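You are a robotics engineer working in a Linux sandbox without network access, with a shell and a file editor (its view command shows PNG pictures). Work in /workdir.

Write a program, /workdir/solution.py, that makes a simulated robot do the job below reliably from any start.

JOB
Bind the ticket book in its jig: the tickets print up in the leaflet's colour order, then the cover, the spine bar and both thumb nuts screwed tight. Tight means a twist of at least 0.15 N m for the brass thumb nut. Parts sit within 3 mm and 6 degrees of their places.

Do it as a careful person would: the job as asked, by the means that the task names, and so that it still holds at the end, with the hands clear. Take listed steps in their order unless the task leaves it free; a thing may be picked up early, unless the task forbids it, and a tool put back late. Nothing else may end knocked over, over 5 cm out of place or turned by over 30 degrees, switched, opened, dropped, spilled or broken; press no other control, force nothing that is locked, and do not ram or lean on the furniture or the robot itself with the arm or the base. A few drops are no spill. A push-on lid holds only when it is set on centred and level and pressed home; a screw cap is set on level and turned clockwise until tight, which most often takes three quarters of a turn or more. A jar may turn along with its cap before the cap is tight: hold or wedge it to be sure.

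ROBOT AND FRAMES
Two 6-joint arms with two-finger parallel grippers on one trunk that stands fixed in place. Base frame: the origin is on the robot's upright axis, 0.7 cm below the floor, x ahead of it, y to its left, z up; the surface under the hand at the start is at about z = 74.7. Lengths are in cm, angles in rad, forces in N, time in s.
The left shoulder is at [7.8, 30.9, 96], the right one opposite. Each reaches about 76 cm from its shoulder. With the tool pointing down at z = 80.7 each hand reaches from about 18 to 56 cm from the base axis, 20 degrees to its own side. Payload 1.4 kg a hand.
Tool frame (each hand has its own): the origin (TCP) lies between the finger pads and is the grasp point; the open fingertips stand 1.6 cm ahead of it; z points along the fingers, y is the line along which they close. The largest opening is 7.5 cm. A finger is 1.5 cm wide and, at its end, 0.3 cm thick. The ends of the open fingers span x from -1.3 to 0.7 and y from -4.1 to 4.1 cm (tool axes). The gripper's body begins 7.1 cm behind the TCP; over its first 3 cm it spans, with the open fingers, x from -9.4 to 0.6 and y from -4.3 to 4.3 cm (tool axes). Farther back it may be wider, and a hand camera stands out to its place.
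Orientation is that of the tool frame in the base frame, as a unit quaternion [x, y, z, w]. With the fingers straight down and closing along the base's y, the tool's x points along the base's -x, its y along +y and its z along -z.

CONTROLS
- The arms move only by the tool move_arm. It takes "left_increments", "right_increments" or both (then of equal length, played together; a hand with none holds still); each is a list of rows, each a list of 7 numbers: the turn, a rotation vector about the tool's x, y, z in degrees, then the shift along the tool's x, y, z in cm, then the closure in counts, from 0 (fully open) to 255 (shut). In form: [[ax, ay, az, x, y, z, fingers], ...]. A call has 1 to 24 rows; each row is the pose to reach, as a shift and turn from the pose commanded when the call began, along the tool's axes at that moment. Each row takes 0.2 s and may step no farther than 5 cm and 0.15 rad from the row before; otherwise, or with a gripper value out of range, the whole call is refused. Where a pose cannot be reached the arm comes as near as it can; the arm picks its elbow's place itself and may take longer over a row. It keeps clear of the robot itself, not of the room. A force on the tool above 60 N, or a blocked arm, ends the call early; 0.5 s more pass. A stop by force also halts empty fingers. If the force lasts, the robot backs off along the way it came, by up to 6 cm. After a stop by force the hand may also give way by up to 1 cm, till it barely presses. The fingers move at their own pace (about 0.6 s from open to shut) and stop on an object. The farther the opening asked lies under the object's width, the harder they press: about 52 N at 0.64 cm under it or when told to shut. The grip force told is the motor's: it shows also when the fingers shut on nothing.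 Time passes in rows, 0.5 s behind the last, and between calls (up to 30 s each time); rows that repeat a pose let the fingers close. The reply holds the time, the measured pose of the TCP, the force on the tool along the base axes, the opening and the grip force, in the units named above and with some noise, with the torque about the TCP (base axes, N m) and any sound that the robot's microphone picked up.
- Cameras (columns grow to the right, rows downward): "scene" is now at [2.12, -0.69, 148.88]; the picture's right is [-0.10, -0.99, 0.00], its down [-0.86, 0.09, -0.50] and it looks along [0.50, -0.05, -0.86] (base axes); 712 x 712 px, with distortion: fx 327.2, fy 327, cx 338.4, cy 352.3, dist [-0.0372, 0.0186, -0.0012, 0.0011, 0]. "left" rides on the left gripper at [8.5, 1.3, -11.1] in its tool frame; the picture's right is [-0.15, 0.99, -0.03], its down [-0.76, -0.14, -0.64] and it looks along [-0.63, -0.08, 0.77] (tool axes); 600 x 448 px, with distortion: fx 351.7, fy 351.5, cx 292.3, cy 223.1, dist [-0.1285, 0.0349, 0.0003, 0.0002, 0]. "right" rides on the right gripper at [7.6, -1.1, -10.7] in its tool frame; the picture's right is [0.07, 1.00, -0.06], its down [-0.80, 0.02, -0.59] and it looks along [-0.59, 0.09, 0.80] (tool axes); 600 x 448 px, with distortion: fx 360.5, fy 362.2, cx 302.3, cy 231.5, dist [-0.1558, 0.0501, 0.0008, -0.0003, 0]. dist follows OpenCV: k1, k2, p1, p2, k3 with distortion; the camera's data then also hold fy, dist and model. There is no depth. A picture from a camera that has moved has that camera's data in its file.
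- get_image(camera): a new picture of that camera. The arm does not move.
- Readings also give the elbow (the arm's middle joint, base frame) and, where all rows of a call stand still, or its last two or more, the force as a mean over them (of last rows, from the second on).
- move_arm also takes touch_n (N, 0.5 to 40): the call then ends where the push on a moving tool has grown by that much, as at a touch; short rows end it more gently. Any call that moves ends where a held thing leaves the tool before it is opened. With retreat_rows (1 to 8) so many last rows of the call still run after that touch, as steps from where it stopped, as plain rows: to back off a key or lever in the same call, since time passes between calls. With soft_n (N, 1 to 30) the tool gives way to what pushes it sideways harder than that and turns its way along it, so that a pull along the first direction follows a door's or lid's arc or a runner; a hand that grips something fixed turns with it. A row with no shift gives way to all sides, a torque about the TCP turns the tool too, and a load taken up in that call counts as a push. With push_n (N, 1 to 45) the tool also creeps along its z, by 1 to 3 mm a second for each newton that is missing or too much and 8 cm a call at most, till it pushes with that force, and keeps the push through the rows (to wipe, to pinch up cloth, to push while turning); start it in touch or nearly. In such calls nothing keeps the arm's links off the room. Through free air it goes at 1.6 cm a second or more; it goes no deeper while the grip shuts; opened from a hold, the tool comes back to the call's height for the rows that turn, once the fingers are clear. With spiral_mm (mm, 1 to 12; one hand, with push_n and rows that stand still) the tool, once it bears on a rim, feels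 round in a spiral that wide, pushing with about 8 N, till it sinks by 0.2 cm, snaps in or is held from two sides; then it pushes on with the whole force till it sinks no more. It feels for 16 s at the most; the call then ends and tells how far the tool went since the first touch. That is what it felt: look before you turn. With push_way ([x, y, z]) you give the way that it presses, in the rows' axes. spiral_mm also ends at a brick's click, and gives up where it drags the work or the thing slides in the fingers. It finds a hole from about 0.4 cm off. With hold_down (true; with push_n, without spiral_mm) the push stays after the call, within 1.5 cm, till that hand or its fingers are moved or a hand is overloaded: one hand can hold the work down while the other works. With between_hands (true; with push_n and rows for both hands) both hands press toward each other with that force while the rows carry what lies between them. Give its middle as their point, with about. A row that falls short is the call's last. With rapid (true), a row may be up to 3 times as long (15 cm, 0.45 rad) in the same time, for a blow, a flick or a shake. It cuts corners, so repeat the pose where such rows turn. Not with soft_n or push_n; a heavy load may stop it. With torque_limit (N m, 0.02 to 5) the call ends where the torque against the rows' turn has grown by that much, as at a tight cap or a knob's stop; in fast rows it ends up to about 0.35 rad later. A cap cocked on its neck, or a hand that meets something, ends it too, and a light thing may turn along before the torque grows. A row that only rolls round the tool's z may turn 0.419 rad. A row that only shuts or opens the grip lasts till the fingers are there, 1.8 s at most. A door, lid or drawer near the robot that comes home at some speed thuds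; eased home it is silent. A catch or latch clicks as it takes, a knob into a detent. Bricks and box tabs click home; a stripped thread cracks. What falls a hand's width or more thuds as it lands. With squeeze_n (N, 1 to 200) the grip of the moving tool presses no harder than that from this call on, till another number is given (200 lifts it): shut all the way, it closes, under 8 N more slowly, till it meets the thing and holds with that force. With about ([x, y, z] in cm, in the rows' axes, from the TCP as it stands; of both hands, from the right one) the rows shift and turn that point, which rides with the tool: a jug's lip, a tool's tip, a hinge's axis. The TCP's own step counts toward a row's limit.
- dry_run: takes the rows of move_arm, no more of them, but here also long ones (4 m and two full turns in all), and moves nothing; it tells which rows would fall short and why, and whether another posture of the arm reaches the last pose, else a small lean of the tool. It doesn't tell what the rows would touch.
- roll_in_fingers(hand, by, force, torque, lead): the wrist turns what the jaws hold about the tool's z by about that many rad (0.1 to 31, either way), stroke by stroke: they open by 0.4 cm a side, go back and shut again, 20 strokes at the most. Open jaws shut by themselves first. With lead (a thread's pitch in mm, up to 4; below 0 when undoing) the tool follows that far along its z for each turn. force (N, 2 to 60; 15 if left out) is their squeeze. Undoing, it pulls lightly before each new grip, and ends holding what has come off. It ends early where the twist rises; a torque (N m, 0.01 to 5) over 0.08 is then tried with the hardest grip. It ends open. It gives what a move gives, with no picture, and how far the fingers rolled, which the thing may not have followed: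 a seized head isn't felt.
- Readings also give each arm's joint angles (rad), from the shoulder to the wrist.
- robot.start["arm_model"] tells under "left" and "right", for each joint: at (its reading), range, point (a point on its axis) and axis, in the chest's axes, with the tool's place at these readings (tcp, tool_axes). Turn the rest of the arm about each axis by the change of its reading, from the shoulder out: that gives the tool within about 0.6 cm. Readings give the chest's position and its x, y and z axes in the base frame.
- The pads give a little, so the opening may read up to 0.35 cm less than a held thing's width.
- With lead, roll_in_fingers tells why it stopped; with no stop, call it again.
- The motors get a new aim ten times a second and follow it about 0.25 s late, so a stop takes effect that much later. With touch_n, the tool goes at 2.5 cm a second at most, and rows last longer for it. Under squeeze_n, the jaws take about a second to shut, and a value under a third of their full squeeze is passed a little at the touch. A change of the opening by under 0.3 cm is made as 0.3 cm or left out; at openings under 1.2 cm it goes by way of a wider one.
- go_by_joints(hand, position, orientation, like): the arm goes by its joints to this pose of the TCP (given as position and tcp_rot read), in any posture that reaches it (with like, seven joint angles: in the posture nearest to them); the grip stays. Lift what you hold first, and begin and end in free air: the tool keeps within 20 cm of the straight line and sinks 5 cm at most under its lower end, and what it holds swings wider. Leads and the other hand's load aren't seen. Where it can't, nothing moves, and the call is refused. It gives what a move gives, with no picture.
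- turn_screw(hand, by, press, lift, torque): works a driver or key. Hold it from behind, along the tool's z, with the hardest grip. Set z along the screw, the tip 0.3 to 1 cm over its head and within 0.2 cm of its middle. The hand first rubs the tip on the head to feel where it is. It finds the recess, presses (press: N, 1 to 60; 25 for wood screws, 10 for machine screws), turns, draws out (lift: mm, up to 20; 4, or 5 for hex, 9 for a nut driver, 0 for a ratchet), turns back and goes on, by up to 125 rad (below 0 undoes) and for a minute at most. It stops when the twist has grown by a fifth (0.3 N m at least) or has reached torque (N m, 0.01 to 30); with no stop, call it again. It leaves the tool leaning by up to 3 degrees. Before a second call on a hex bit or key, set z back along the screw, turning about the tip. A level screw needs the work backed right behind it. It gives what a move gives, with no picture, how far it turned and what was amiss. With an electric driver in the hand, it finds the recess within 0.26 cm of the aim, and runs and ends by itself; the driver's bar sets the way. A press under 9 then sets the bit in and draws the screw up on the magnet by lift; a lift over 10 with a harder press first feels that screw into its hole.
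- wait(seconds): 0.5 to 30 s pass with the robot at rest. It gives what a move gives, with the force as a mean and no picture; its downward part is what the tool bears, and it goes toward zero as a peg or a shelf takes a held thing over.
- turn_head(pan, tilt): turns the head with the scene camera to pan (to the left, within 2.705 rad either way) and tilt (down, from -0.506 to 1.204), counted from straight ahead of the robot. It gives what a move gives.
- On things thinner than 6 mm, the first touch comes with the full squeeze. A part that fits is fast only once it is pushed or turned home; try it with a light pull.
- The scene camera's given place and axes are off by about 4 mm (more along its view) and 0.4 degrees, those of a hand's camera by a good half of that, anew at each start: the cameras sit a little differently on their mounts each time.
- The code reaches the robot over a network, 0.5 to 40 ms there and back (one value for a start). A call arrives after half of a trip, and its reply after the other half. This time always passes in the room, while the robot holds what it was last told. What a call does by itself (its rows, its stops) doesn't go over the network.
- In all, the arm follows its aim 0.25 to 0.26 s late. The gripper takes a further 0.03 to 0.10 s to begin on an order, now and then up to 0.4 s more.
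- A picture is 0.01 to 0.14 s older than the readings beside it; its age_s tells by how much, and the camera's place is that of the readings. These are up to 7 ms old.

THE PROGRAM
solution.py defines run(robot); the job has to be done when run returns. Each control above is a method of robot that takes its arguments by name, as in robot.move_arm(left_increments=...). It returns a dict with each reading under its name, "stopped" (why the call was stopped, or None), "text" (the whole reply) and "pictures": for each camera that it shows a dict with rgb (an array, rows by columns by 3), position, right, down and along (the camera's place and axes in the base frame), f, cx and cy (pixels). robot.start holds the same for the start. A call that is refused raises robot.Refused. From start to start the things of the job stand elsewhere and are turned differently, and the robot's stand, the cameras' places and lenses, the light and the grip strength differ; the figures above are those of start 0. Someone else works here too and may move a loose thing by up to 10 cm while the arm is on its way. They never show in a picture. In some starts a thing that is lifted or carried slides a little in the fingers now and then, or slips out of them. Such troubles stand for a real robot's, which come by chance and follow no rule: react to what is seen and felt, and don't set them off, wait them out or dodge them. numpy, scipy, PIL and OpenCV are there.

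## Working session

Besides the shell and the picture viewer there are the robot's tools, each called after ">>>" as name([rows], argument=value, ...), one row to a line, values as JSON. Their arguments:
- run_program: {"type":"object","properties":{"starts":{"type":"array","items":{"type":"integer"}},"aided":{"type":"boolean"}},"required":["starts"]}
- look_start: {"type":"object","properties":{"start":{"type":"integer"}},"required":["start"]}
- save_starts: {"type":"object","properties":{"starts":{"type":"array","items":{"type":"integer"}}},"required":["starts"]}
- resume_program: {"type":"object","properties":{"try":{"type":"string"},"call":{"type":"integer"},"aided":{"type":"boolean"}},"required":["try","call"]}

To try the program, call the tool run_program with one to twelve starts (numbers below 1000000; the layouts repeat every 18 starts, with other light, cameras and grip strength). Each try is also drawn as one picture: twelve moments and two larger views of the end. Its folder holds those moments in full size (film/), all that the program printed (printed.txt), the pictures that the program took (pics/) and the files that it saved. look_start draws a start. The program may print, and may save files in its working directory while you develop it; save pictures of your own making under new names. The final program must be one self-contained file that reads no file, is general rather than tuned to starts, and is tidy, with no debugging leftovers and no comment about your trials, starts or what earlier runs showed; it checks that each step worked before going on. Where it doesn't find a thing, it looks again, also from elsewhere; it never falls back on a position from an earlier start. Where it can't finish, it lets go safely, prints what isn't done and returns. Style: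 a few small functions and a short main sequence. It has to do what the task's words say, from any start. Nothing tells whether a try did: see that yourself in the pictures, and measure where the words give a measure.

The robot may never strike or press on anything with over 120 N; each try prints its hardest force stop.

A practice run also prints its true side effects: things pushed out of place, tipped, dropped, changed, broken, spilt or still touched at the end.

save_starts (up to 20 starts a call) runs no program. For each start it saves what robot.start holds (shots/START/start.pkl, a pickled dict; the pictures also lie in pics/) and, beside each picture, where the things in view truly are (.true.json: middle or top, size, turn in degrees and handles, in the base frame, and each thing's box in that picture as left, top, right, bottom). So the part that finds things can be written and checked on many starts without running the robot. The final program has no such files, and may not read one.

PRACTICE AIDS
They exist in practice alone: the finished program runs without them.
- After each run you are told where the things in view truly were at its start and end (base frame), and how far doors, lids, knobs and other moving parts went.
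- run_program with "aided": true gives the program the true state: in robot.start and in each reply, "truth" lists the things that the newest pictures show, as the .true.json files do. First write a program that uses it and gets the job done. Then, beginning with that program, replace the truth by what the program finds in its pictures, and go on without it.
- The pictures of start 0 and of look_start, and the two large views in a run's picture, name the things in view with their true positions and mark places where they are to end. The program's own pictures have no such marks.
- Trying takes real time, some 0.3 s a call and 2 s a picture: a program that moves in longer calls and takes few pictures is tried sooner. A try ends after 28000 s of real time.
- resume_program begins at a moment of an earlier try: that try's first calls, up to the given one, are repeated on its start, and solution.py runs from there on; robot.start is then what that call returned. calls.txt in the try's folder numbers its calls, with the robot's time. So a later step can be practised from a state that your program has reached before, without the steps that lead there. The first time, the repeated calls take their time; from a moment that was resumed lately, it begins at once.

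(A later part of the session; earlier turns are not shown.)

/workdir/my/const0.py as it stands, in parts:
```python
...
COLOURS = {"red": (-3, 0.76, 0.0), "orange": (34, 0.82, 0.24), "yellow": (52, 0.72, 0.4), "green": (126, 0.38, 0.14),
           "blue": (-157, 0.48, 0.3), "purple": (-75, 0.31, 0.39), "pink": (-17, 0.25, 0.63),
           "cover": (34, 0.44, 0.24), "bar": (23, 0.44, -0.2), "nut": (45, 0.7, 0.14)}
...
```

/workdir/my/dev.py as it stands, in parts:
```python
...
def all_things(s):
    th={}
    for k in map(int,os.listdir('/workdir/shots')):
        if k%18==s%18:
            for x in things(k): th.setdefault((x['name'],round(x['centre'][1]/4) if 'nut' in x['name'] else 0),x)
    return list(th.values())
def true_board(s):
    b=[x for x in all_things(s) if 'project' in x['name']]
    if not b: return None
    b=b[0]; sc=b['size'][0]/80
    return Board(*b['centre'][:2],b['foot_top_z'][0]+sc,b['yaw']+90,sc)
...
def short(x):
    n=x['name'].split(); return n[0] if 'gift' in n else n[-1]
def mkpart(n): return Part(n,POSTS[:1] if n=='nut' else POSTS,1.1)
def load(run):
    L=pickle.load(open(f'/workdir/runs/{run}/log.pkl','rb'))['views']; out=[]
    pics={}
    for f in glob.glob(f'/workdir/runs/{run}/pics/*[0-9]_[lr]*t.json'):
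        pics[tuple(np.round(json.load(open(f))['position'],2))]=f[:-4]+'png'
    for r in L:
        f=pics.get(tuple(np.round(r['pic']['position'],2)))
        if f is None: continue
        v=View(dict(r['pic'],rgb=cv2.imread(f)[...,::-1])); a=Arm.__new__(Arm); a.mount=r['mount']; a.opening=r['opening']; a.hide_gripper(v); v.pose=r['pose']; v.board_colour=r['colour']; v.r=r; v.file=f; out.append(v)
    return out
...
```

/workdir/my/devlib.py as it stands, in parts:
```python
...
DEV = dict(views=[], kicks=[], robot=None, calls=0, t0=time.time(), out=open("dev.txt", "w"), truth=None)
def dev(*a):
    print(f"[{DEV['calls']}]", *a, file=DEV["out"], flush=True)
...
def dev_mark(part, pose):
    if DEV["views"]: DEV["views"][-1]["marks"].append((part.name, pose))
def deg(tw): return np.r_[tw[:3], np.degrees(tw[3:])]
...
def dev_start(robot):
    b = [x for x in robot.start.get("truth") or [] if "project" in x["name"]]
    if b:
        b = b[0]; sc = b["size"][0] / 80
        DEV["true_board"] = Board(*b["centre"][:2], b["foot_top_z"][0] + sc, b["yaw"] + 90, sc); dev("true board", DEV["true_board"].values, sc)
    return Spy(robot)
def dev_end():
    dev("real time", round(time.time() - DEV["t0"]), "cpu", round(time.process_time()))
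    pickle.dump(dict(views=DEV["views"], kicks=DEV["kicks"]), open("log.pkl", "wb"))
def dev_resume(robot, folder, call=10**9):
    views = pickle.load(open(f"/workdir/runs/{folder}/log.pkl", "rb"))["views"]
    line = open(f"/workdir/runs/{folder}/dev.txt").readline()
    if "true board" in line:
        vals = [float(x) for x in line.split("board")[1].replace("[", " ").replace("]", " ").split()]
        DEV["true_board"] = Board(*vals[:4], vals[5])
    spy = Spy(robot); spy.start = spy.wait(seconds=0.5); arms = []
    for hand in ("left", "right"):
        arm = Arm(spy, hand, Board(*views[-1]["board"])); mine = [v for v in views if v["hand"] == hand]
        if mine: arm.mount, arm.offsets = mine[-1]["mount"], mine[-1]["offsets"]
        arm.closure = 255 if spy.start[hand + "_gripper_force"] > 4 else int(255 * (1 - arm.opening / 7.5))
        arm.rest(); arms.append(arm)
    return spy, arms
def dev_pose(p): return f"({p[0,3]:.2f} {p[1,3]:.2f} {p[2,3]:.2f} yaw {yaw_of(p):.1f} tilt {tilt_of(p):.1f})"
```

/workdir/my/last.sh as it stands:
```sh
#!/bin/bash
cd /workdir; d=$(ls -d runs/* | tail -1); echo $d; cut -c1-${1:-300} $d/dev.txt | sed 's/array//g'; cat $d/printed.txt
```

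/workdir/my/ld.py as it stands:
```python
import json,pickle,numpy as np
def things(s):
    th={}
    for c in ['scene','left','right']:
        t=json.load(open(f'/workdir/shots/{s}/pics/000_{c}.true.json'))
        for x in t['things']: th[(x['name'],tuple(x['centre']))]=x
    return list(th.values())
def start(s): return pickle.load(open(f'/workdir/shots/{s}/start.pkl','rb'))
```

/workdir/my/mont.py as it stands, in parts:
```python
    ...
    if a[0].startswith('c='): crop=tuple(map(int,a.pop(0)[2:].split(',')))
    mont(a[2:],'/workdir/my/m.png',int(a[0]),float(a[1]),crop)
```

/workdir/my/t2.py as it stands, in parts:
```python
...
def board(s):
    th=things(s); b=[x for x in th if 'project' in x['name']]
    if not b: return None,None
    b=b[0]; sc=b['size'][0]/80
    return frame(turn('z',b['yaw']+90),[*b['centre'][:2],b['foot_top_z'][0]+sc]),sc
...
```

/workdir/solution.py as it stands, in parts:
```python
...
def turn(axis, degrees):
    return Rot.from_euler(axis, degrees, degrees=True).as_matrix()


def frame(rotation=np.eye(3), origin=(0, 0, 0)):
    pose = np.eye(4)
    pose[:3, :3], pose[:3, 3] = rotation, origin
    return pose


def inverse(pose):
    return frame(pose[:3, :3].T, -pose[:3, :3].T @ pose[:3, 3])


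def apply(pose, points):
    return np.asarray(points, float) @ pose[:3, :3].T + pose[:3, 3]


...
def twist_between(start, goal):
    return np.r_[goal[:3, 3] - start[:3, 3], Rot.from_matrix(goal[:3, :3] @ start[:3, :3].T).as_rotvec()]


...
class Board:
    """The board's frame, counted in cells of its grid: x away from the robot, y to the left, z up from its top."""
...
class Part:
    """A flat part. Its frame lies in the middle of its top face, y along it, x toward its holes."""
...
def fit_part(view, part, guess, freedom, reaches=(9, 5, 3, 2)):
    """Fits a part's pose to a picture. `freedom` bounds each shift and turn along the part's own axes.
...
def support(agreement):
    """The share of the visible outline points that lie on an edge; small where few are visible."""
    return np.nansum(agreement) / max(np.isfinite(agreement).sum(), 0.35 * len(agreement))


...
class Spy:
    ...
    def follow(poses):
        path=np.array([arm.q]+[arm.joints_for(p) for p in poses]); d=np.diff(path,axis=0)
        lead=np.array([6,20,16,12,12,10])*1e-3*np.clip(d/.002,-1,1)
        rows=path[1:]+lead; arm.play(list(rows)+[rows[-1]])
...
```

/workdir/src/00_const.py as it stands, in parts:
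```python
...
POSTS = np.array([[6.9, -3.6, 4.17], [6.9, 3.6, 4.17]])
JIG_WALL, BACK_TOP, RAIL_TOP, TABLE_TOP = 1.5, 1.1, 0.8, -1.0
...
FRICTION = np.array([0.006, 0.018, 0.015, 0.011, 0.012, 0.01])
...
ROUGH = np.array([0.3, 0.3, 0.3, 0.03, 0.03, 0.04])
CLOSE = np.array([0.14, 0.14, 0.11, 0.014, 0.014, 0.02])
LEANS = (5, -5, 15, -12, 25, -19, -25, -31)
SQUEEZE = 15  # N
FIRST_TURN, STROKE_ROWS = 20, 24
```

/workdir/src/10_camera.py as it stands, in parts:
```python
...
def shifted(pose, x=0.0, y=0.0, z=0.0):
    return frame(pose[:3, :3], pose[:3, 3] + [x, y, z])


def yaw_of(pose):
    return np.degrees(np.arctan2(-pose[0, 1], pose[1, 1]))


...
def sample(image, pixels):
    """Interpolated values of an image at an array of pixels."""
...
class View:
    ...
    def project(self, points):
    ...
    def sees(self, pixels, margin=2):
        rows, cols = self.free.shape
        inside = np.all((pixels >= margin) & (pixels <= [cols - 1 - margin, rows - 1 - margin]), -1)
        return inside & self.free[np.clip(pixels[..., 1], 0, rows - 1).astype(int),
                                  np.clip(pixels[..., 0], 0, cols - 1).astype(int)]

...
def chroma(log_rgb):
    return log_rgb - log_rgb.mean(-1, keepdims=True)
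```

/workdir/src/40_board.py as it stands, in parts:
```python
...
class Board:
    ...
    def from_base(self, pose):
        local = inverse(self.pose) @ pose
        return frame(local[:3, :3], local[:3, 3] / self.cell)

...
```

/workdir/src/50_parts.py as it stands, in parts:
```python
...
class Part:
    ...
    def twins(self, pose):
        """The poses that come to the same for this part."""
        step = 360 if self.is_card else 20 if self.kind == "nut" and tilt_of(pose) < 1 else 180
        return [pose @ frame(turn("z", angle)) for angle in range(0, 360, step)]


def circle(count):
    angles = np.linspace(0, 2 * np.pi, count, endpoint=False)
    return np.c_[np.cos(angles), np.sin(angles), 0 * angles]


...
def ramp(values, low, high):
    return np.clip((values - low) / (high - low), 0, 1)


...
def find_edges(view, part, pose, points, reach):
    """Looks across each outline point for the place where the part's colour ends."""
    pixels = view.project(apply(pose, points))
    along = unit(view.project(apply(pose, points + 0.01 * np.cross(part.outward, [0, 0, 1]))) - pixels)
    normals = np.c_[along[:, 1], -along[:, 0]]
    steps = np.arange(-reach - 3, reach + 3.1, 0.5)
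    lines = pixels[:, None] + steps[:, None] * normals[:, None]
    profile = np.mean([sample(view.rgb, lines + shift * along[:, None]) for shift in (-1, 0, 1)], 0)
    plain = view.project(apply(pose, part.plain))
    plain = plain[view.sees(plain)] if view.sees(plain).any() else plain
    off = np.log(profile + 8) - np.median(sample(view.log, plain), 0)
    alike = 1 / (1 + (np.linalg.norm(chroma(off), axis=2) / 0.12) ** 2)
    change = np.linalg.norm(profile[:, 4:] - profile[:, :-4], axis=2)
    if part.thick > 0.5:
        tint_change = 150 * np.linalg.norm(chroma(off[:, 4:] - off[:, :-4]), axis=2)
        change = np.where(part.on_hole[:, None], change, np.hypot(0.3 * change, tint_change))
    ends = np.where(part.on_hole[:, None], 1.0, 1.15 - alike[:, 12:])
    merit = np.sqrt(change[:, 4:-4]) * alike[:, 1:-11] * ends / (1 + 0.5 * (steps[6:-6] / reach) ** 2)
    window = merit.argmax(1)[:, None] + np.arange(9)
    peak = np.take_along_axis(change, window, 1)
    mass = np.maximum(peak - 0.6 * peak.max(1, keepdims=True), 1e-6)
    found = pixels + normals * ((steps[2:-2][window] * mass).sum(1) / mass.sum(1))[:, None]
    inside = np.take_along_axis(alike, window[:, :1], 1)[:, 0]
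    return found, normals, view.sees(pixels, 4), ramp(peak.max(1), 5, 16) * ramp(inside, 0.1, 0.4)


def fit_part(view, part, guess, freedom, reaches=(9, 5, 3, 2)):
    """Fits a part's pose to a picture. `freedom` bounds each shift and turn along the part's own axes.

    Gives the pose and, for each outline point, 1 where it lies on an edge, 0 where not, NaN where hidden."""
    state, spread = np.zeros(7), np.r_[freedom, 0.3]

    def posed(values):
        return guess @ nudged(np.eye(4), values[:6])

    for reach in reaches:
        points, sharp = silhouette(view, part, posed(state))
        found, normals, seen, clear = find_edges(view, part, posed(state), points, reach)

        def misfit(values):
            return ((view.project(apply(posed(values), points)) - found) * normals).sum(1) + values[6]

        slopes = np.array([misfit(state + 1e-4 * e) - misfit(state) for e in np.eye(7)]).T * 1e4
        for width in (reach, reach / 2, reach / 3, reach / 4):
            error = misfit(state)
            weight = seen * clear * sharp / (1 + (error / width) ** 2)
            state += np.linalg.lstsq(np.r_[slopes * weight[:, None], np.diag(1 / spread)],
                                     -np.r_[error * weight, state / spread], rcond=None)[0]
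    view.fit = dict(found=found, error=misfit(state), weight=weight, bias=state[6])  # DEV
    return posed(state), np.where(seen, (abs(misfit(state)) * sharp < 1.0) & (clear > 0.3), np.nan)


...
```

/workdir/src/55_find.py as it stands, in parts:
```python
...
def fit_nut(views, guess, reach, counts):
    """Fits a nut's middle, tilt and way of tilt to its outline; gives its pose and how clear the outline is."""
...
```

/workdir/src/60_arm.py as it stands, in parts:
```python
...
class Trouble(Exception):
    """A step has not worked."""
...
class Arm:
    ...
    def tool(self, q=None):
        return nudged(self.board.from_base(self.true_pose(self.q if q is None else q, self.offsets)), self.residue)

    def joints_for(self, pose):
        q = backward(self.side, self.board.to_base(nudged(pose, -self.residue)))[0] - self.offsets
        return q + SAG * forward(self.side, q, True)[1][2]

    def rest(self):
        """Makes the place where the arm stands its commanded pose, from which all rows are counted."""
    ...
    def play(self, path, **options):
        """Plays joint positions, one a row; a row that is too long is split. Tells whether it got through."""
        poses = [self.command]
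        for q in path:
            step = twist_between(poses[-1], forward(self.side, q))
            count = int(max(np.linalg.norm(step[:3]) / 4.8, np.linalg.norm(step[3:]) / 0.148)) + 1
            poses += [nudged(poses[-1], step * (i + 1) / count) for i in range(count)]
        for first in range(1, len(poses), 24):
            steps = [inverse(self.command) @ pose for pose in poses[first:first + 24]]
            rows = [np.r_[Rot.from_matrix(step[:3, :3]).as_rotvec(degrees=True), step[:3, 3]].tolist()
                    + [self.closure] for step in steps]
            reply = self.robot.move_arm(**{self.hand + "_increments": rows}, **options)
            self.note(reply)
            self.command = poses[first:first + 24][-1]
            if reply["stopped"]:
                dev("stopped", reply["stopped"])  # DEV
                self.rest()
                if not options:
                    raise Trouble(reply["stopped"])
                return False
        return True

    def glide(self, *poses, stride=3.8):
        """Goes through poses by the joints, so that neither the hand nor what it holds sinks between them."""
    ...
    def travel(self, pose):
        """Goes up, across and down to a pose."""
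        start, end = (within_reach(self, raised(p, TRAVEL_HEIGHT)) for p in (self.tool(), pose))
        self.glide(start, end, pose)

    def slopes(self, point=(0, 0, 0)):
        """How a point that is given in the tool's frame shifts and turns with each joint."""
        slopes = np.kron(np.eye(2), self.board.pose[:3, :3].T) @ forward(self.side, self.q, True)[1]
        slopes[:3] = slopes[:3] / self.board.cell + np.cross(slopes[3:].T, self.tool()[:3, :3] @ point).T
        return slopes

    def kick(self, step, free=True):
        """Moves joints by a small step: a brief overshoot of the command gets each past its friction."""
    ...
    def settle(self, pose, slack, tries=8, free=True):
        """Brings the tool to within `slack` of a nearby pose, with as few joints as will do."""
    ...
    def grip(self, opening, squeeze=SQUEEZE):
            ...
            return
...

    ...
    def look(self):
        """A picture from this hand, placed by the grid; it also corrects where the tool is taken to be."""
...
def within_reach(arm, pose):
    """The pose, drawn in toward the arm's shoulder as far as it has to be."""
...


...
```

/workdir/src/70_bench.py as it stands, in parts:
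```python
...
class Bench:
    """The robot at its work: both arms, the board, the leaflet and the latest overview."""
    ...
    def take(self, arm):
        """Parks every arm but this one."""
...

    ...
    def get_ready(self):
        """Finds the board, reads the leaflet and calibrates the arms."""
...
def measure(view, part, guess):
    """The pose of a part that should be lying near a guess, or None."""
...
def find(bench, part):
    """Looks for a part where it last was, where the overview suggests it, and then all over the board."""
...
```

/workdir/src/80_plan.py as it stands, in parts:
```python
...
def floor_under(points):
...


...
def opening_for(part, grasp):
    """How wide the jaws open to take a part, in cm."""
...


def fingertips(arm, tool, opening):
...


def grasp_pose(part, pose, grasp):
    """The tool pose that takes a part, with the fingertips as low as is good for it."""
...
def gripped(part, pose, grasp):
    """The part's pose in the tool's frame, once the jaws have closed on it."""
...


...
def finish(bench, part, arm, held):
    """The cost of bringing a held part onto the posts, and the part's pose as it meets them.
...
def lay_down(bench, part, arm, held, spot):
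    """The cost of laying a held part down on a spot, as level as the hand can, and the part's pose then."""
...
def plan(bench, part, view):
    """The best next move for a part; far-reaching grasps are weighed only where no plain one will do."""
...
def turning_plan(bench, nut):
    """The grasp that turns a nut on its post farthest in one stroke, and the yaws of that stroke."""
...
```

```bash
cd /workdir; cat > src/90_job.py <<'EOF'


# ---------------------------------------------------------------- handling a part

def pinches(arm, part):
    """Whether the jaws stand as far apart as they do on this part."""
    return -0.55 < arm.opening - part.width * arm.board.cell < 0.2


class Hold:
    """A part in a hand; `held` is its pose in the tool's frame."""

    def __init__(self, arm, part, held):
        self.arm, self.part, self.held = arm, part, held

    def pose(self):
        return self.arm.tool() @ self.held

    def tool_for(self, pose, rise=0.0):
        return shifted(pose, z=rise) @ inverse(self.held)

    def check(self, level=None):
        """Looks how the part sits in the fingers now; `level` is the height of its underside, where known."""
        if not pinches(self.arm, self.part):
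            raise Trouble(f"the {self.part.name} isn't between the fingers")
        view, guess = self.arm.look(), self.pose()
        if level is not None:
            guess = shifted(guess, z=level - apply(guess, self.part.mouth)[2])
        pose, score = fit_in_hand(view, self.part, guess)
        dev("    held", dev_pose(pose), round(score, 2), "moved", deg(twist_between(self.pose(), pose)), self.arm.opening); dev_mark(self.part, pose)  # DEV
        if score > 0.45 and (self.part.is_card or level is not None or abs(pose - guess).max() > 0.12):
            self.held = inverse(self.arm.tool()) @ pose
        return self.pose()


def fit_in_hand(view, part, guess):
    if part.kind == "nut":
        pose, score = fit_nut([view], guess, (0.5, 0.5, 0, 0, 0), (9, 9, 1, 1, 1))
        return frame(guess[:3, :3], pose[:3, 3]), score
    freedom = [0.3, 1, 0.5, 0.2, 0.1, 0.1] if part.is_card else [0.3, 1, 1e-5, 1e-6, 1e-6, 0.1]
    for reaches in ((6, 3, 2), (18, 12, 7, 4, 2), (40, 28, 18, 12, 7, 4, 2)):
        pose, agreement = fit_part(view, part, guess, freedom, reaches)
        if support(agreement) > 0.8:
            break
    return pose, support(agreement)


def pick(bench, part, move):
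    """Takes a part, looking again on the way down whether it still lies there."""
    grasp, arm, pose = move.grasp, move.grasp.arm, move.start
    bench.take(arm)
    arm.grip(opening_for(part, grasp))
    arm.travel(shifted(grasp_pose(part, pose, grasp), z=2.6))
    for rise, slack in ((1.1, ROUGH), (0, CLOSE), (0, CLOSE)):
        seen = measure(arm.look(), part, pose)
        if seen is not None:
            part.pose, seen = seen, min(part.twins(seen), key=lambda twin: abs(twin - pose).max())
        if seen is None or abs(twist_between(pose, seen) / ROUGH).max() > 5:
            raise Trouble(f"the {part.name} doesn't lie as it did")
        pose = seen
        arm.settle(shifted(grasp_pose(part, pose, grasp), z=rise), slack)
    if part.is_card and pose[2, 3] - floor_under(pose[:3, 3]) < 0.45:
        arm.play([arm.joints_for(shifted(arm.tool(), z=-depth)) for depth in (1.6, 0.8)])
    arm.grip(0)
    dev("  gripped", arm.opening, deg(twist_between(grasp_pose(part, pose, grasp), arm.tool())))  # DEV
    hold = Hold(arm, part, inverse(arm.tool()) @ grasp_pose(part, pose, grasp) @ gripped(part, pose, grasp))
    hold.check(apply(pose, part.mouth)[2])
    return hold


def let_go(hold):
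    """Opens the fingers and lifts the hand clear."""
    hold.part.pose = hold.pose()
    hold.arm.grip(hold.part.width * hold.arm.board.cell + 1.4)
    hold.arm.glide(within_reach(hold.arm, shifted(hold.arm.tool(), z=4)), stride=2)


def set_down(bench, hold, spot):
    """Lays a held part down on a spot."""
    arm = hold.arm
    for rise, slack in ((2.2, None), (0.8, ROUGH), (0, ROUGH * [1, 1, 0.4, 1, 1, 1])):
        _, pose = lay_down(bench, hold.part, arm, hold.held, spot)
        if slack is None:
            arm.travel(hold.tool_for(pose, rise))
            hold.check()
        else:
            arm.settle(hold.tool_for(pose, rise), slack, tries=4, free=rise > 0)
    let_go(hold)


def aim(hold, goal):
    """Lines the holes up over the posts with the wrist, so that the shoulder alone will bring them down on them."""
    arm, mouth = hold.arm, frame(origin=hold.part.mouth)
    weight = np.array([1, 1, 1, 0, 0, abs(hold.part.holes[0, 1]) + 0.1])
    for _ in range(14):
        error = twist_between(hold.check() @ mouth, goal @ mouth)
        slopes = arm.slopes(apply(hold.held, hold.part.mouth)) * weight[:, None]
        joints, step = [1, 3, 4] if hold.part.kind == "nut" else [1, 3, 4, 5], np.zeros(6)
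        step[joints] = np.linalg.lstsq(slopes[:, joints], error * weight, rcond=None)[0]
        misses = np.linalg.norm((slopes * step)[[0, 1, 5]], axis=0) * [0, 0, 0, 1, 1, 1]
        dev("    aim", deg(-error), misses[3:])  # DEV
        if not 0.07 < -error[2] < 0.5 or misses.max() > 0.6 or abs(error[3:5]).max() > 0.04:
            arm.settle(hold.tool_for(goal, 0.28), np.array([0.2, 0.2, 0.1, 0.012, 0.02, 0.05]), tries=4)
        elif misses.max() > 0.035:
            arm.kick(0.85 * step * (misses > 0.025))
        else:
            return


def depth_on_posts(hold):
    """How far the posts have entered the holes, for the one that is in least."""
    return POSTS[0, 2] - apply(hold.pose(), hold.part.holes - [0, 0, hold.part.thick])[:, 2].max()


def land(bench, hold):
    """Sets a held part on the posts; where it comes to rest on their tips, tries again a little to the side."""
    arm, part = hold.arm, hold.part
    for attempt, offset in enumerate(np.r_[np.zeros((2, 3)), 0.08 * circle(6), 0.16 * circle(10)]):
        cost, goal = finish(bench, part, arm, hold.held)
        if cost == np.inf:
            raise Trouble(f"the {part.name} has turned too far in the fingers")
        if attempt == 0:
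            arm.travel(hold.tool_for(goal, 1.6))
        aim(hold, shifted(goal, *offset))
        for _ in range(3):
            if depth_on_posts(hold) < 0.3:
                arm.kick(np.eye(6)[1] * (depth_on_posts(hold) - 0.45) / arm.slopes()[2, 1], free=False)
        hold.check()
        dev("  landed?", offset, round(depth_on_posts(hold), 2), arm.reply[arm.hand + "_contact_force"])  # DEV
        if depth_on_posts(hold) > 0.18:
            return goal
        hold.check(POSTS[0, 2])
    raise Trouble(f"the {part.name} doesn't go onto the posts")


def slide_down(hold, goal):
    """Lowers a part along the posts as far as the fingertips stay above the jig and the stack."""
    arm, part = hold.arm, hold.part
    tips = fingertips(arm, hold.tool_for(goal), arm.opening)[:, 2].min()
    way = min(tips - max(part.level, JIG_WALL) - 0.2, POSTS[0, 2] - part.level)
    depths = np.arange(way, depth_on_posts(hold), -0.3)[::-1]
    if len(depths):
        arm.follow([hold.tool_for(goal, -depth) for depth in depths])
    dev("  lowered", round(way, 2), dev_pose(hold.pose()), arm.reply[arm.hand + "_contact_force"])  # DEV


def seated(view, part):
    """Whether a card or the bar lies flat in its place."""
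    pose, score = fit_in_hand(view, part, part.home)
    dev("  seated?", dev_pose(pose), round(score, 2), "home", dev_pose(part.home)); dev_mark(part, pose)  # DEV
    return score > 0.55 and np.all(abs(twist_between(part.home, pose)) < [0.25, 0.25, 0.2, 0.03, 0.05, 0.05])


# ---------------------------------------------------------------- the thumb nuts

def turn_nut(hold, yaws, push=0.0):
    """Turns the held nut about its post through these yaws; tells whether it came tight."""
    top = [*hold.part.posts[0, :2], hold.pose()[2, 3] - push]
    through = hold.arm.follow([hold.tool_for(frame(turn("z", yaw), top)) for yaw in yaws], torque_limit=TIGHT)
    dev("  turned", dev_pose(hold.pose()), hold.arm.opening, hold.arm.reply[hold.arm.hand + "_contact_force"], hold.arm.reply[hold.arm.hand + "_torque"])  # DEV
    return not through


def screw(bench, nut):
    """Turns a nut that sits on its post, stroke by stroke, till it is tight."""
    grasp, yaws = turning_plan(bench, nut)
    arm, top = grasp.arm, nut.home[:3, 3] + [0, 0, 0.25]
    tools = [grasp_pose(nut, frame(turn("z", yaw), top), grasp) for yaw in yaws]
    bench.take(arm)
    arm.grip(3.6)
    arm.travel(shifted(tools[0], z=2))
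    for _ in range(int(9 * 360 / (yaws[0] - yaws[-1]))):
        arm.look()
        arm.settle(tools[0], CLOSE * [1, 1, 1.3, 1, 1, 3])
        arm.grip(0)
        if not pinches(arm, nut):
            raise Trouble("the nut isn't on its post")
        hold = Hold(arm, nut, inverse(arm.tool()) @ frame(turn("z", yaw_of(arm.tool()) - grasp.way), top))
        if turn_nut(hold, yaws[1:]):
            return let_go(hold)
        arm.grip(3.6)
        arm.follow([shifted(tool, z=0.7) for tool in tools[::-1]])
    raise Trouble("the nut turns without coming tight")


# ---------------------------------------------------------------- the job

def advance(bench, part):
    """Brings a part one move nearer to its place; tells whether it is fitted now."""
    move = plan(bench, part, find(bench, part))
    hold = pick(bench, part, move)
    if not move.final:
        set_down(bench, hold, move.goal)
        return False
    goal = land(bench, hold)
    if part.kind == "nut":
        turn_nut(hold, yaw_of(goal) - np.arange(5, FIRST_TURN + 1, 5), push=0.3)
        let_go(hold)
        screw(bench, part)
        return True
    slide_down(hold, goal)
    let_go(hold)
    return seated(hold.arm.look(), part)


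def fit_on(bench, part):
    for _ in range(8):
        try:
            if advance(bench, part):
                return
        except Trouble as trouble:
            print(f"Trying again: {trouble}.")
            dev("TROUBLE", trouble)  # DEV
            raise  # DEV
    raise Trouble(f"the {part.name} can't be fitted")


def parts_in_order(colours):
    parts, level = [], BACK_TOP
    for name in colours + ["cover", "bar"]:
        parts.append(Part(name, POSTS, level))
        level += parts[-1].thick
    return parts + [Part("nut", post[None], level) for post in POSTS]


def run(robot):
    bench = Bench(robot)
    bench.get_ready()
    for part in parts_in_order(bench.order):
        dev_step(bench, part)  # DEV
        fit_on(bench, part)
    bench.take(None)
EOF
python3 - <<'EOF'
p='/workdir/src/60_arm.py'; s=open(p).read()
s=s.replace('''    def slopes(self, point''','''    def follow(self, poses, **options):
        """Keeps closely to a run of poses, one a row, by leading each joint as far as its friction holds it back."""
        path = np.array([self.q] + [self.joints_for(pose) for pose in poses])
        rows = path[1:] + FRICTION * np.clip(np.diff(path, axis=0) / 0.002, -1, 1)
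        return self.play([*rows, rows[-1], path[-1]], **options)

    def slopes(self, point''')
s=s.replace('''dev("stopped", reply["stopped"])''','''dev("stopped", reply["stopped"], reply[self.hand + "_contact_force"], reply[self.hand + "_torque"])''')
open(p,'w').write(s)
p='/workdir/src/00_const.py'; s=open(p).read()
s=s.replace("SQUEEZE = 15  # N\n","SQUEEZE = 15  # N\nTIGHT = 0.2  # N m\n")
open(p,'w').write(s)
p='/workdir/my/devlib.py'; s=open(p).read()
a=s.index("def dev_resume"); b=s.index("def dev_pose")
s=s[:a]+s[b:]
s+='''
def dev_step(bench, part):
    DEV.setdefault("steps", []).append(DEV["calls"])
    dev("== STEP", len(DEV["steps"]) - 1 + DEV.get("first", 0), part.name, "t", bench.arms[0].reply.get("time"), bench.arms[1].reply.get("time"), "real", round(time.time() - DEV["t0"]))
    pickle.dump(dict(order=bench.order, leaflet=bench.leaflet, board=bench.board.values,
                     arms=[(a.board.values, a.mount, a.offsets, a.kicks) for a in bench.arms]), open("cal.pkl", "wb"))
    if len(DEV["steps"]) > DEV.get("count", 99): raise SystemError("dev stop")
'''
open(p,'w').write(s)
EOF
cat > my/devtail.py <<'EOF'


real_run, real_parts = run, parts_in_order
def dev_ready(bench):
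    c = pickle.load(open(f"/workdir/runs/{DEV['resume']}/cal.pkl", "rb"))
    bench.order, bench.leaflet, bench.board = c["order"], c["leaflet"], Board(*c["board"])
    for a, (b, a.mount, a.offsets, a.kicks) in zip(bench.arms, c["arms"]):
        a.board = Board(*b); a.closure = int(255 * (1 - a.opening / 7.5)); a.rest()
    bench.look()
def run(robot):
    global parts_in_order
    spy = dev_start(robot)
    if DEV.get("resume"):
        spy.start = dict(spy.wait(seconds=0.5)); spy.start["pictures"] = spy.get_image(camera="scene")["pictures"]
        Bench.get_ready = dev_ready
    parts_in_order = lambda c: real_parts(c)[DEV.get("first", 0):]
    try: real_run(spy)
    except Exception:
        import traceback; dev(traceback.format_exc())
    finally: dev_end()
EOF
cat > my/exp.sh <<'EOF'
#!/bin/bash
# usage: exp.sh ["resume='018_start0',first=9,count=1"] [extra.py]
cd /workdir; { cat src/*.py my/devlib.py my/devtail.py; echo "DEV.update($1)"; [ -n "$2" ] && cat $2; } > solution.py; python3 -m py_compile solution.py
EOF
cat > my/final.sh <<'EOF'
#!/bin/bash
cd /workdir; cat src/*.py | grep -v '# DEV$' > solution.py; python3 -m py_compile solution.py; wc -l solution.py; awk 'length>120' solution.py
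EOF
chmod +x my/*.sh; my/exp.sh "count=3"
```

```text
(no output)
```

>>> run_program(starts=[0])

```text
start 0: the program ran to its end; ended at 184 s after 162 calls; force stops 0; side effects: none; picture: runs/018_start0/film.png
truly, at the start (base frame, cm): red gift ticket middle [34.9, -36.6, 76.4], turned 72.0 degrees; orange gift ticket middle [44.8, 21.0, 76.4], turned 87.0 degrees; yellow gift ticket middle [44.7, 7.4, 76.4], turned 78.0 degrees; green gift ticket middle [46.4, -22.2, 76.4], turned -84.0 degrees; blue gift ticket middle [33.7, 20.9, 76.4], turned -103.0 degrees; purple gift ticket middle [34.5, 7.6, 76.4], turned -100.0 degrees; pink gift ticket middle [34.6, -21.9, 76.4], turned -86.0 degrees; ticket book cover middle [46.4, -36.2, 76.4], turned -114.0 degrees; spine bar middle [31.4, -4.8, 76.0], turned 36.0 degrees; brass thumb nut middle [27.6, -29.9, 76.1], turned 155.0 degrees; brass thumb nut middle [25.7, 14.0, 76.1], turned 69.0 degrees; grey project board middle [38.6, -7.5, 75.8], turned -89.0 degrees; ticket book back middle [43.2, -7.4, 77.9], turned -89.0 degrees; pack of backing boards middle [51.1, 63.6, 75.5], turned -11.0 degrees; ticket book leaflet middle [67.4, -7.3, 87.9], turned -91.0 degrees
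truly, at the end (base frame, cm): red gift ticket middle [43.2, -7.4, 76.7], turned -89.0 degrees; orange gift ticket middle [41.3, -5.3, 77.0], turned -89.0 degrees; yellow gift ticket middle [44.7, 7.4, 76.4], turned 78.0 degrees; green gift ticket middle [46.4, -22.2, 76.4], turned -84.0 degrees; blue gift ticket middle [33.7, 20.9, 76.4], turned -103.0 degrees; purple gift ticket middle [34.5, 7.6, 76.4], turned -100.0 degrees; pink gift ticket middle [34.6, -21.9, 76.4], turned -86.0 degrees; ticket book cover middle [46.4, -36.2, 76.4], turned -114.0 degrees; spine bar middle [31.4, -4.8, 76.0], turned 36.0 degrees; brass thumb nut middle [27.6, -29.9, 76.1], turned 155.0 degrees; brass thumb nut middle [25.7, 14.0, 76.1], turned 69.0 degrees; ticket book back middle [43.2, -7.4, 77.9], turned -89.0 degrees; grey project board middle [38.6, -7.5, 75.8], turned -89.0 degrees; ticket book leaflet middle [67.4, -7.3, 87.9], turned -91.0 degrees
Trying again: the yellow doesn't lie as it did.
```

```bash
cd /workdir; my/last.sh 200
```

```text
runs/018_start0
[3] leaflet [55.67 -6.44 76.45 -0.05 36.18] 0.93 [0.87 0.8  0.02 0.3  0.17 0.83 0.72]
[35] calibrated [38.76 -8.03 75.82 -0.62] 0.9212 [5, 5] rms 0.91 3.1
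[35] == STEP 0 red t 23.2 42.6 real 38
[38]   sighted red 0.98 (-4.50 -31.50 0.70 yaw 160.0 tilt 0.0)
[38]   measured red [(np.float64(1.49), np.float64(0.99)), (np.float64(0.63), np.float64(0.63))] (-4.50 -31.45 1.02 yaw 160.8 tilt 0.4) True
[38] plan red 0.2 right (90, 5, 0, 0, 0) from (-4.50 -31.45 1.00 yaw 160.8 tilt 0.0) to True
[41]   measured red [(np.float64(1.5), np.float64(1.0)), (np.float64(0.67), np.float64(0.66))] (-4.50 -31.43 1.04 yaw 160.8 tilt 0.4) True
[45]   measured red [(np.float64(1.49), np.float64(0.99)), (np.float64(0.66), np.float64(0.65))] (-4.50 -31.43 1.05 yaw 160.8 tilt 0.3) True
[49]   measured red [(np.float64(1.5), np.float64(1.0)), (np.float64(0.75), np.float64(0.69))] (-4.50 -31.43 1.04 yaw 160.8 tilt 0.3) True
[50]   gripped 4.76 [0.1  0.12 0.02 0.45 0.43 0.66]
[51]     held (-4.45 -31.44 1.04 yaw 160.9 tilt 0.1) 1.0 moved [ 0.07  0.03  0.05  0.11 -0.06  0.17] 4.76
[54]     held (4.17 -0.38 6.24 yaw -1.3 tilt 0.9) 0.98 moved [ 0.   -0.   -0.02 -0.24 -0.03 -0.04] 4.76
[54]     aim [-0.83 -0.42  1.84  0.23  0.92 -1.28] [1.41 0.19 0.14]
[57]     held (5.09 0.16 4.74 yaw 0.3 tilt 0.7) 0.88 moved [ 0.   -0.    0.05  0.17 -0.63  0.01] 4.76
[57]     aim [ 0.09  0.17  0.39 -0.06 -0.71  0.35] [0.   0.08 0.04]
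[59]     held (5.10 0.10 4.76 yaw -0.0 tilt 0.9) 0.84 moved [-0.    0.   -0.   -0.    0.02  0.03] 4.76
[59]     aim [ 0.1   0.1   0.42 -0.25 -0.87 -0.03] [0.01 0.01 0.  ]
[61]     held (4.85 -0.10 3.83 yaw -0.1 tilt 1.0) 0.86 moved [-0.   -0.    0.01 -0.03 -0.19 -0.04] 4.76
[61]   landed? [0. 0. 0.] 0.47 [-0.7, -0.7, -0.2]
[62]   lowered 1.89 (5.06 -0.02 2.72 yaw -0.3 tilt 0.6) [-0.2, -1.3, 0.5]
[65]   seated? (5.00 0.01 1.34 yaw -0.2 tilt 0.2) 0.89 home (5.00 0.00 1.30 yaw -0.0 tilt 0.0)
[65] == STEP 1 orange t 23.2 82.1 real 95
[69]   sighted orange 0.84 (7.50 30.75 0.70 yaw 170.0 tilt 0.0)
[69]   measured orange [(np.float64(1.5), np.float64(1.0)), (np.float64(0.9), np.float64(0.74))] (7.33 30.68 1.00 yaw 175.5 tilt 0.4) True
[69] plan orange 1.4 left (-90, -19, 0, 0, 0) from (7.33 30.68 1.00 yaw 175.5 tilt 0.0) to True
[72]   measured orange [(np.float64(1.5), np.float64(1.0)), (np.float64(0.82), np.float64(0.71))] (7.33 30.64 1.05 yaw 175.4 tilt 0.2) True
[75]   measured orange [(np.float64(1.5), np.float64(1.0)), (np.float64(0.72), np.float64(0.63))] (7.34 30.64 1.04 yaw 175.4 tilt 0.2) True
[78]   measured orange [(np.float64(1.5), np.float64(1.0)), (np.float64(0.82), np.float64(0.71))] (7.34 30.63 1.04 yaw 175.4 tilt 0.0) True
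[79]   gripped 4.73 [-0.11  0.04 -0.01  0.07  0.36  0.48]
[80]     held (7.24 30.64 1.04 yaw 175.5 tilt 0.0) 1.0 moved [-0.13 -0.03  0.04  0.06 -0.03  0.2 ] 4.73
[83]     held (5.33 0.35 6.55 yaw 1.0 tilt 7.6) 0.61 moved [ 0.07 -0.41 -0.56 -1.67 -6.9  -0.17] 4.73
[83]     aim [ 0.34  0.39  2.43 -1.51 -7.46  1.11] [0.64 0.54 0.09]
[88]     held (5.43 -0.13 4.54 yaw 1.4 tilt 3.4) 0.69 moved [ 0.01 -0.15 -0.06 -3.08  1.87  0.25] 4.73
[88]     aim [ 0.43 -0.1   0.13 -3.1   1.39  1.36] [0.45 0.24 0.14]
[93]     held (5.24 -0.48 5.59 yaw 0.3 tilt 1.9) 0.64 moved [ 0.    0.04 -0.01  0.41 -0.66  0.16] 4.73
[93]     aim [ 0.25 -0.47  1.28 -0.38 -1.83  0.31] [0.16 0.16 0.04]
[98]     held (4.76 0.56 3.90 yaw -0.1 tilt 3.1) 0.59 moved [ 0.01 -0.01  0.14 -2.93 -1.93  0.15] 4.73
[98]     aim [-0.24  0.55 -0.41 -2.36 -1.99 -0.06] [0.43 0.25 0.01]
[103]     held (4.11 1.04 5.10 yaw -0.3 tilt 1.6) 0.69 moved [-0.   -0.    0.    0.07 -0.22  0.02] 4.73
[103]     aim [-0.88  1.03  0.77 -0.79 -1.39 -0.33] [1.62 0.15 0.04]
[108]     held (3.00 1.15 3.06 yaw -0.5 tilt 5.7) 0.51 moved [-0.01 -0.77 -0.29  1.58  3.83  0.  ] 4.73
[108]     aim [-2.02  1.15 -1.47  2.74  4.97 -0.4 ] [1.76 0.53 0.04]
[113]     held (4.61 0.93 4.73 yaw 0.6 tilt 3.8) 0.68 moved [-0.03  0.77  0.24 -1.64 -3.52  0.02] 4.73
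[113]     aim [-0.38  0.95  0.47 -1.89 -3.34  0.69] [1.04 0.45 0.06]
[118]     held (3.83 1.23 4.87 yaw -0.1 tilt 0.6) 0.53 moved [ 0.    0.02  0.01  0.2  -0.44  0.1 ] 4.73
[118]     aim [-1.17  1.23  0.52 -0.   -0.58 -0.09] [1.86 0.11 0.01]
[123]     held (4.07 0.85 5.26 yaw -0.2 tilt 1.6) 0.6 moved [-0.01  0.01  0.02 -0.03 -0.03 -0.09] 4.73
[123]     aim [-0.93  0.84  0.93 -1.05 -1.15 -0.2 ] [1.55 0.02 0.02]
[128]     held (3.44 0.67 3.22 yaw -0.3 tilt 5.5) 0.59 moved [-0.   -0.81 -0.29  1.25  4.65 -0.  ] 4.73
[128]     aim [-1.58  0.67 -1.32  1.83  5.16 -0.21] [1.16 0.58 0.02]
[131]     held (4.86 0.96 4.88 yaw -0.2 tilt 3.7) 0.62 moved [-0.02  0.76  0.22 -1.76 -3.21 -0.03] 4.73
[131]     aim [-0.13  0.95  0.61 -2.15 -3.01 -0.1 ] [0.96 0.6  0.03]
[136]     held (4.37 1.06 5.47 yaw -0.3 tilt 4.4) 0.68 moved [-0.01  0.18  0.09  1.07 -3.11  0.15] 4.73
[136]     aim [-0.62  1.06  1.25 -0.17 -4.39 -0.25] [1.58 0.34 0.03]
[141]     held (3.37 1.42 4.65 yaw 0.3 tilt 1.1) 0.56 moved [ 0.   -0.09 -0.06 -0.27  1.05  0.05] 4.73
[141]     aim [-1.63  1.43  0.26 -0.76  0.75  0.32] [2.2  0.02 0.03]
[146]     held (3.47 1.65 3.96 yaw 0.2 tilt 1.4) 0.6 moved [-0.   -0.03 -0.02 -0.31  1.08 -0.09] 4.73
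[146]     aim [-1.54  1.65 -0.46 -0.09  1.39  0.16] [2.06 0.19 0.02]
[151]     held (2.67 2.07 2.05 yaw -0.3 tilt 3.0) 0.67 moved [-0.02 -0.07 -0.05 -0.5  -0.04  0.18] 4.73
[151]   landed? [0. 0. 0.] 2.28 [-0.4, -0.5, -3.1]
[151]   lowered 2.26 (2.67 2.07 2.05 yaw -0.3 tilt 3.0) [-0.4, -0.5, -3.1]
[154]   seated? (5.01 0.21 1.48 yaw 0.1 tilt 0.5) 0.57 home (5.00 0.00 1.50 yaw -0.0 tilt 0.0)
[154] == STEP 2 yellow t 169.2 86.0 real 233
[159]   sighted yellow 0.84 (7.00 15.75 0.70 yaw 170.0 tilt 0.0)
[159]   measured yellow [(np.float64(1.42), np.float64(0.92)), (np.float64(1.1), np.float64(0.81))] (6.85 15.98 0.72 yaw 167.0 tilt 9.4) True
[159] plan yellow 10.6 left (90, 5, 0, 0, 0) from (6.85 15.98 0.72 yaw 167.0 tilt 9.4) to (-9.00 -6.00 0.20 yaw 120.0 tilt 0.0)
[162]   measured yellow [(np.float64(1.5), np.float64(1.0)), (np.float64(0.82), np.float64(0.71))] (6.91 15.98 1.06 yaw 166.8 tilt 0.3) True
[162] TROUBLE the yellow doesn't lie as it did
[162] Traceback (most recent call last):
  File "solution.py", line 1530, in run
    try: real_run(spy)
         ~~~~~~~~^^^^^
  File "solution.py", line 1459, in run
    fit_on(bench, part)
    ~~~~~~^^^^^^^^^^^^^
  File "solution.py", line 1437, in fit_on
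    if advance(bench, part):
       ~~~~~~~^^^^^^^^^^^^^
  File "solution.py", line 1419, in advance
    hold = pick(bench, part, move)
  File "solution.py", line 1287, in pick
    raise Trouble(f"the {part.name} doesn't lie as it did")
<run_path>.Trouble: the yellow doesn't lie as it did

[162] real time 246 cpu 14
Trying again: the yellow doesn't lie as it did.
```

```bash
cd /workdir/my; cat > see.py <<'EOF'
from dev import *
run=[os.path.basename(r) for r in sorted(glob.glob(f'/workdir/runs/{sys.argv[1]}*'))][-1]; calls=list(map(int,sys.argv[2:]))
out=[]
for v in load(run,calls):
    im=np.ascontiguousarray(v.rgb[...,::-1]).copy()
    for n,P in v.r['marks']:
        p=mkpart(n); pts=np.r_[circle(24)*.87,circle(12)*.87-[0,0,1]] if n=='nut' else p.rim
        for x,y in v.project(apply(P,pts)): cv2.circle(im,(int(round(x)),int(round(y))),1,(255,255,0),-1)
    for x,y in v.project(POSTS): cv2.drawMarker(im,(int(round(x)),int(round(y))),(255,0,255),cv2.MARKER_CROSS,7)
    cv2.putText(im,str(v.r['call']),(5,20),0,.7,(0,255,0),2); out.append(im)
c=2 if len(out)<=4 else 3
while len(out)%c: out.append(out[0]*0)
cv2.imwrite('/workdir/my/m.png',np.vstack([np.hstack(out[i:i+c]) for i in range(0,len(out),c)]))
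EOF
python3 - <<'EOF'
p='/workdir/my/dev.py'; s=open(p).read()
s=s.replace("def load(run):","def load(run,calls=None):").replace("        if f is None: continue\n","        if f is None or (calls and r['call'] not in calls): continue\n")
open(p,'w').write(s)
EOF
python3 see.py 018 59 61 80 83 88 159; ls ../runs/018_start0/pics | wc -l
```

```text
100
```

View /workdir/my/m.png

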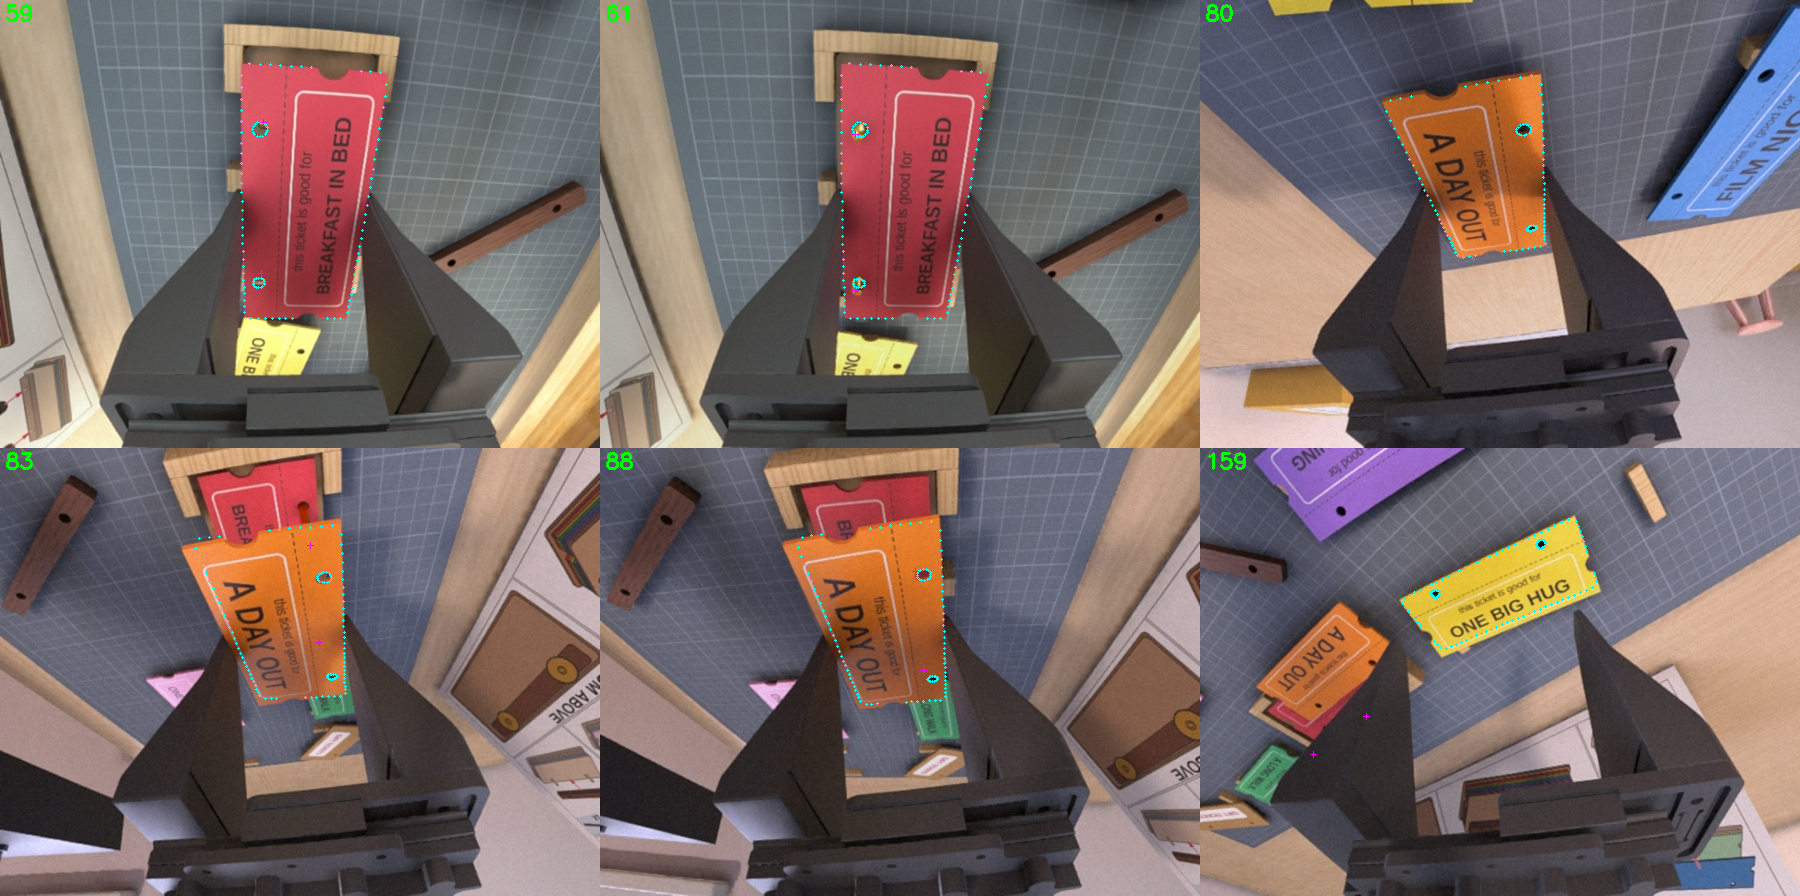

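```bash
cd /workdir/my; python3 - <<'EOF'
p='/workdir/src/50_parts.py'; s=open(p).read()
old=s[s.index("    steps = np.arange(-reach - 3"):s.index("def fit_part")]
new='''    steps = np.arange(-reach - 3, reach + 8.1, 0.5)
    lines = pixels[:, None] + steps[:, None] * normals[:, None]
    profile = np.mean([sample(view.rgb, lines + shift * along[:, None]) for shift in (-1, 0, 1)], 0)
    plain = view.project(apply(pose, part.plain))
    plain = plain[view.sees(plain)] if view.sees(plain).any() else plain
    off = np.log(profile + 8) - np.median(sample(view.log, plain), 0)
    alike = 1 / (1 + (np.linalg.norm(chroma(off), axis=2) / 0.12) ** 2)
    change = np.linalg.norm(profile[:, 4:] - profile[:, :-4], axis=2)
    if part.thick > 0.5:
        tint_change = 150 * np.linalg.norm(chroma(off[:, 4:] - off[:, :-4]), axis=2)
        change = np.where(part.on_hole[:, None], change, np.hypot(0.3 * change, tint_change))
    # A printed line has the same colour on both sides; an edge has not.
    differs = ramp(np.linalg.norm(off[:, 22:] - off[:, :-22], axis=2), 0.03, 0.25)
    ends = np.where(part.on_hole[:, None], 1.0, (1.2 - np.maximum(alike[:, 12:-10], alike[:, 22:])) * (differs + 0.1))
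    merit = np.sqrt(change[:, 4:-14]) * alike[:, 1:-21] * ends / (1 + 0.5 * (steps[6:-16] / reach) ** 2)
    window = merit.argmax(1)[:, None] + np.arange(9)
    peak = np.take_along_axis(change, window, 1)
    mass = np.maximum(peak - 0.6 * peak.max(1, keepdims=True), 1e-6)
    found = pixels + normals * ((steps[2:-2][window] * mass).sum(1) / mass.sum(1))[:, None]
    inside, ends = (np.take_along_axis(values, window[:, :1], 1)[:, 0] for values in (alike, ends))
    clear = ramp(peak.max(1), 5, 16) * ramp(inside, 0.05, 0.3) * ramp(ends, 0.15, 0.5)
    return found, normals, view.sees(pixels, 4), clear


'''
s=s.replace(old,new); open(p,'w').write(s)
EOF
cat > t22.py <<'EOF'
from dev import *
import dev as D
D.dev=lambda *a: None; D.dev_mark=lambda *a: None
res=[]
for s in (0,2,7):
    T=true_board(s); truth={}
    for x in all_things(s):
        n=short(x)
        if n in COLOURS: truth.setdefault(n,[]).append(T.from_base(frame(turn('z',x['yaw']+90),x['centre'])))
    L=pickle.load(open(f'/workdir/runs/008_start{s}/log.pkl','rb'))
    print(type(L), L.keys() if isinstance(L,dict) else len(L))
    break
EOF
python3 t22.py; cat t18.py | head -30; ls ../runs
```

```text
<class 'list'> 36
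from dev import *
out=[]
for s,o,cs in ((2,(728,0),[(765,33),(963,43),(954,180),(771,168)]),(6,(728,221),[(863,260),(1080,268),(1055,414),(862,407)])):
    v=View(start(s)['pictures']['scene']); T=true_board(s) or find_board(v); v.pose=T.from_base(v.read); px=v.project(np.array([32,0,12.]))
    c=(np.array(cs)-o+.5)/1.3-.5+px-[139.5,84.5]; v.pose=v.read
    def pts(p,uv): return apply(frame(turn('z',p[3])@turn('y',p[4]),p[:3]),np.stack([0*uv[...,0],-uv[...,0],uv[...,1]],-1))
    f=least_squares(lambda p:(v.project(pts(p,np.array([[-21,p[5]],[21,p[5]],[21,0],[-21,0]])))-c).ravel(),[70,0,75,0,25,29]); print(f.x,f.fun,T.values,T.from_base(frame(origin=f.x[:3]))[:3,3])
    uv=np.stack(np.meshgrid(np.arange(-22,22,1/16),np.arange(29,-1,-1/16)),-1)
    im=cv2.remap(v.rgb,v.project(pts(f.x,uv)).astype(np.float32),None,cv2.INTER_CUBIC)[...,::-1].copy()
    for u in range(-20,21,2):
        for w in range(0,29,2): cv2.circle(im,((u+22)*16,(29-w)*16),2 if u%10==0 and w%10==0 else 1,(255,0,0),-1)
    out.append(im)
grid(out,2)
003_start0
004_start0
005_start0
006_start0
007_start0
007_start2
008_start0
008_start2
008_start7
009_start0
010_start0
011_start3
012_start0
013_start0
014_start0
015_start0
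016_start0
017_start0
018_start0
```

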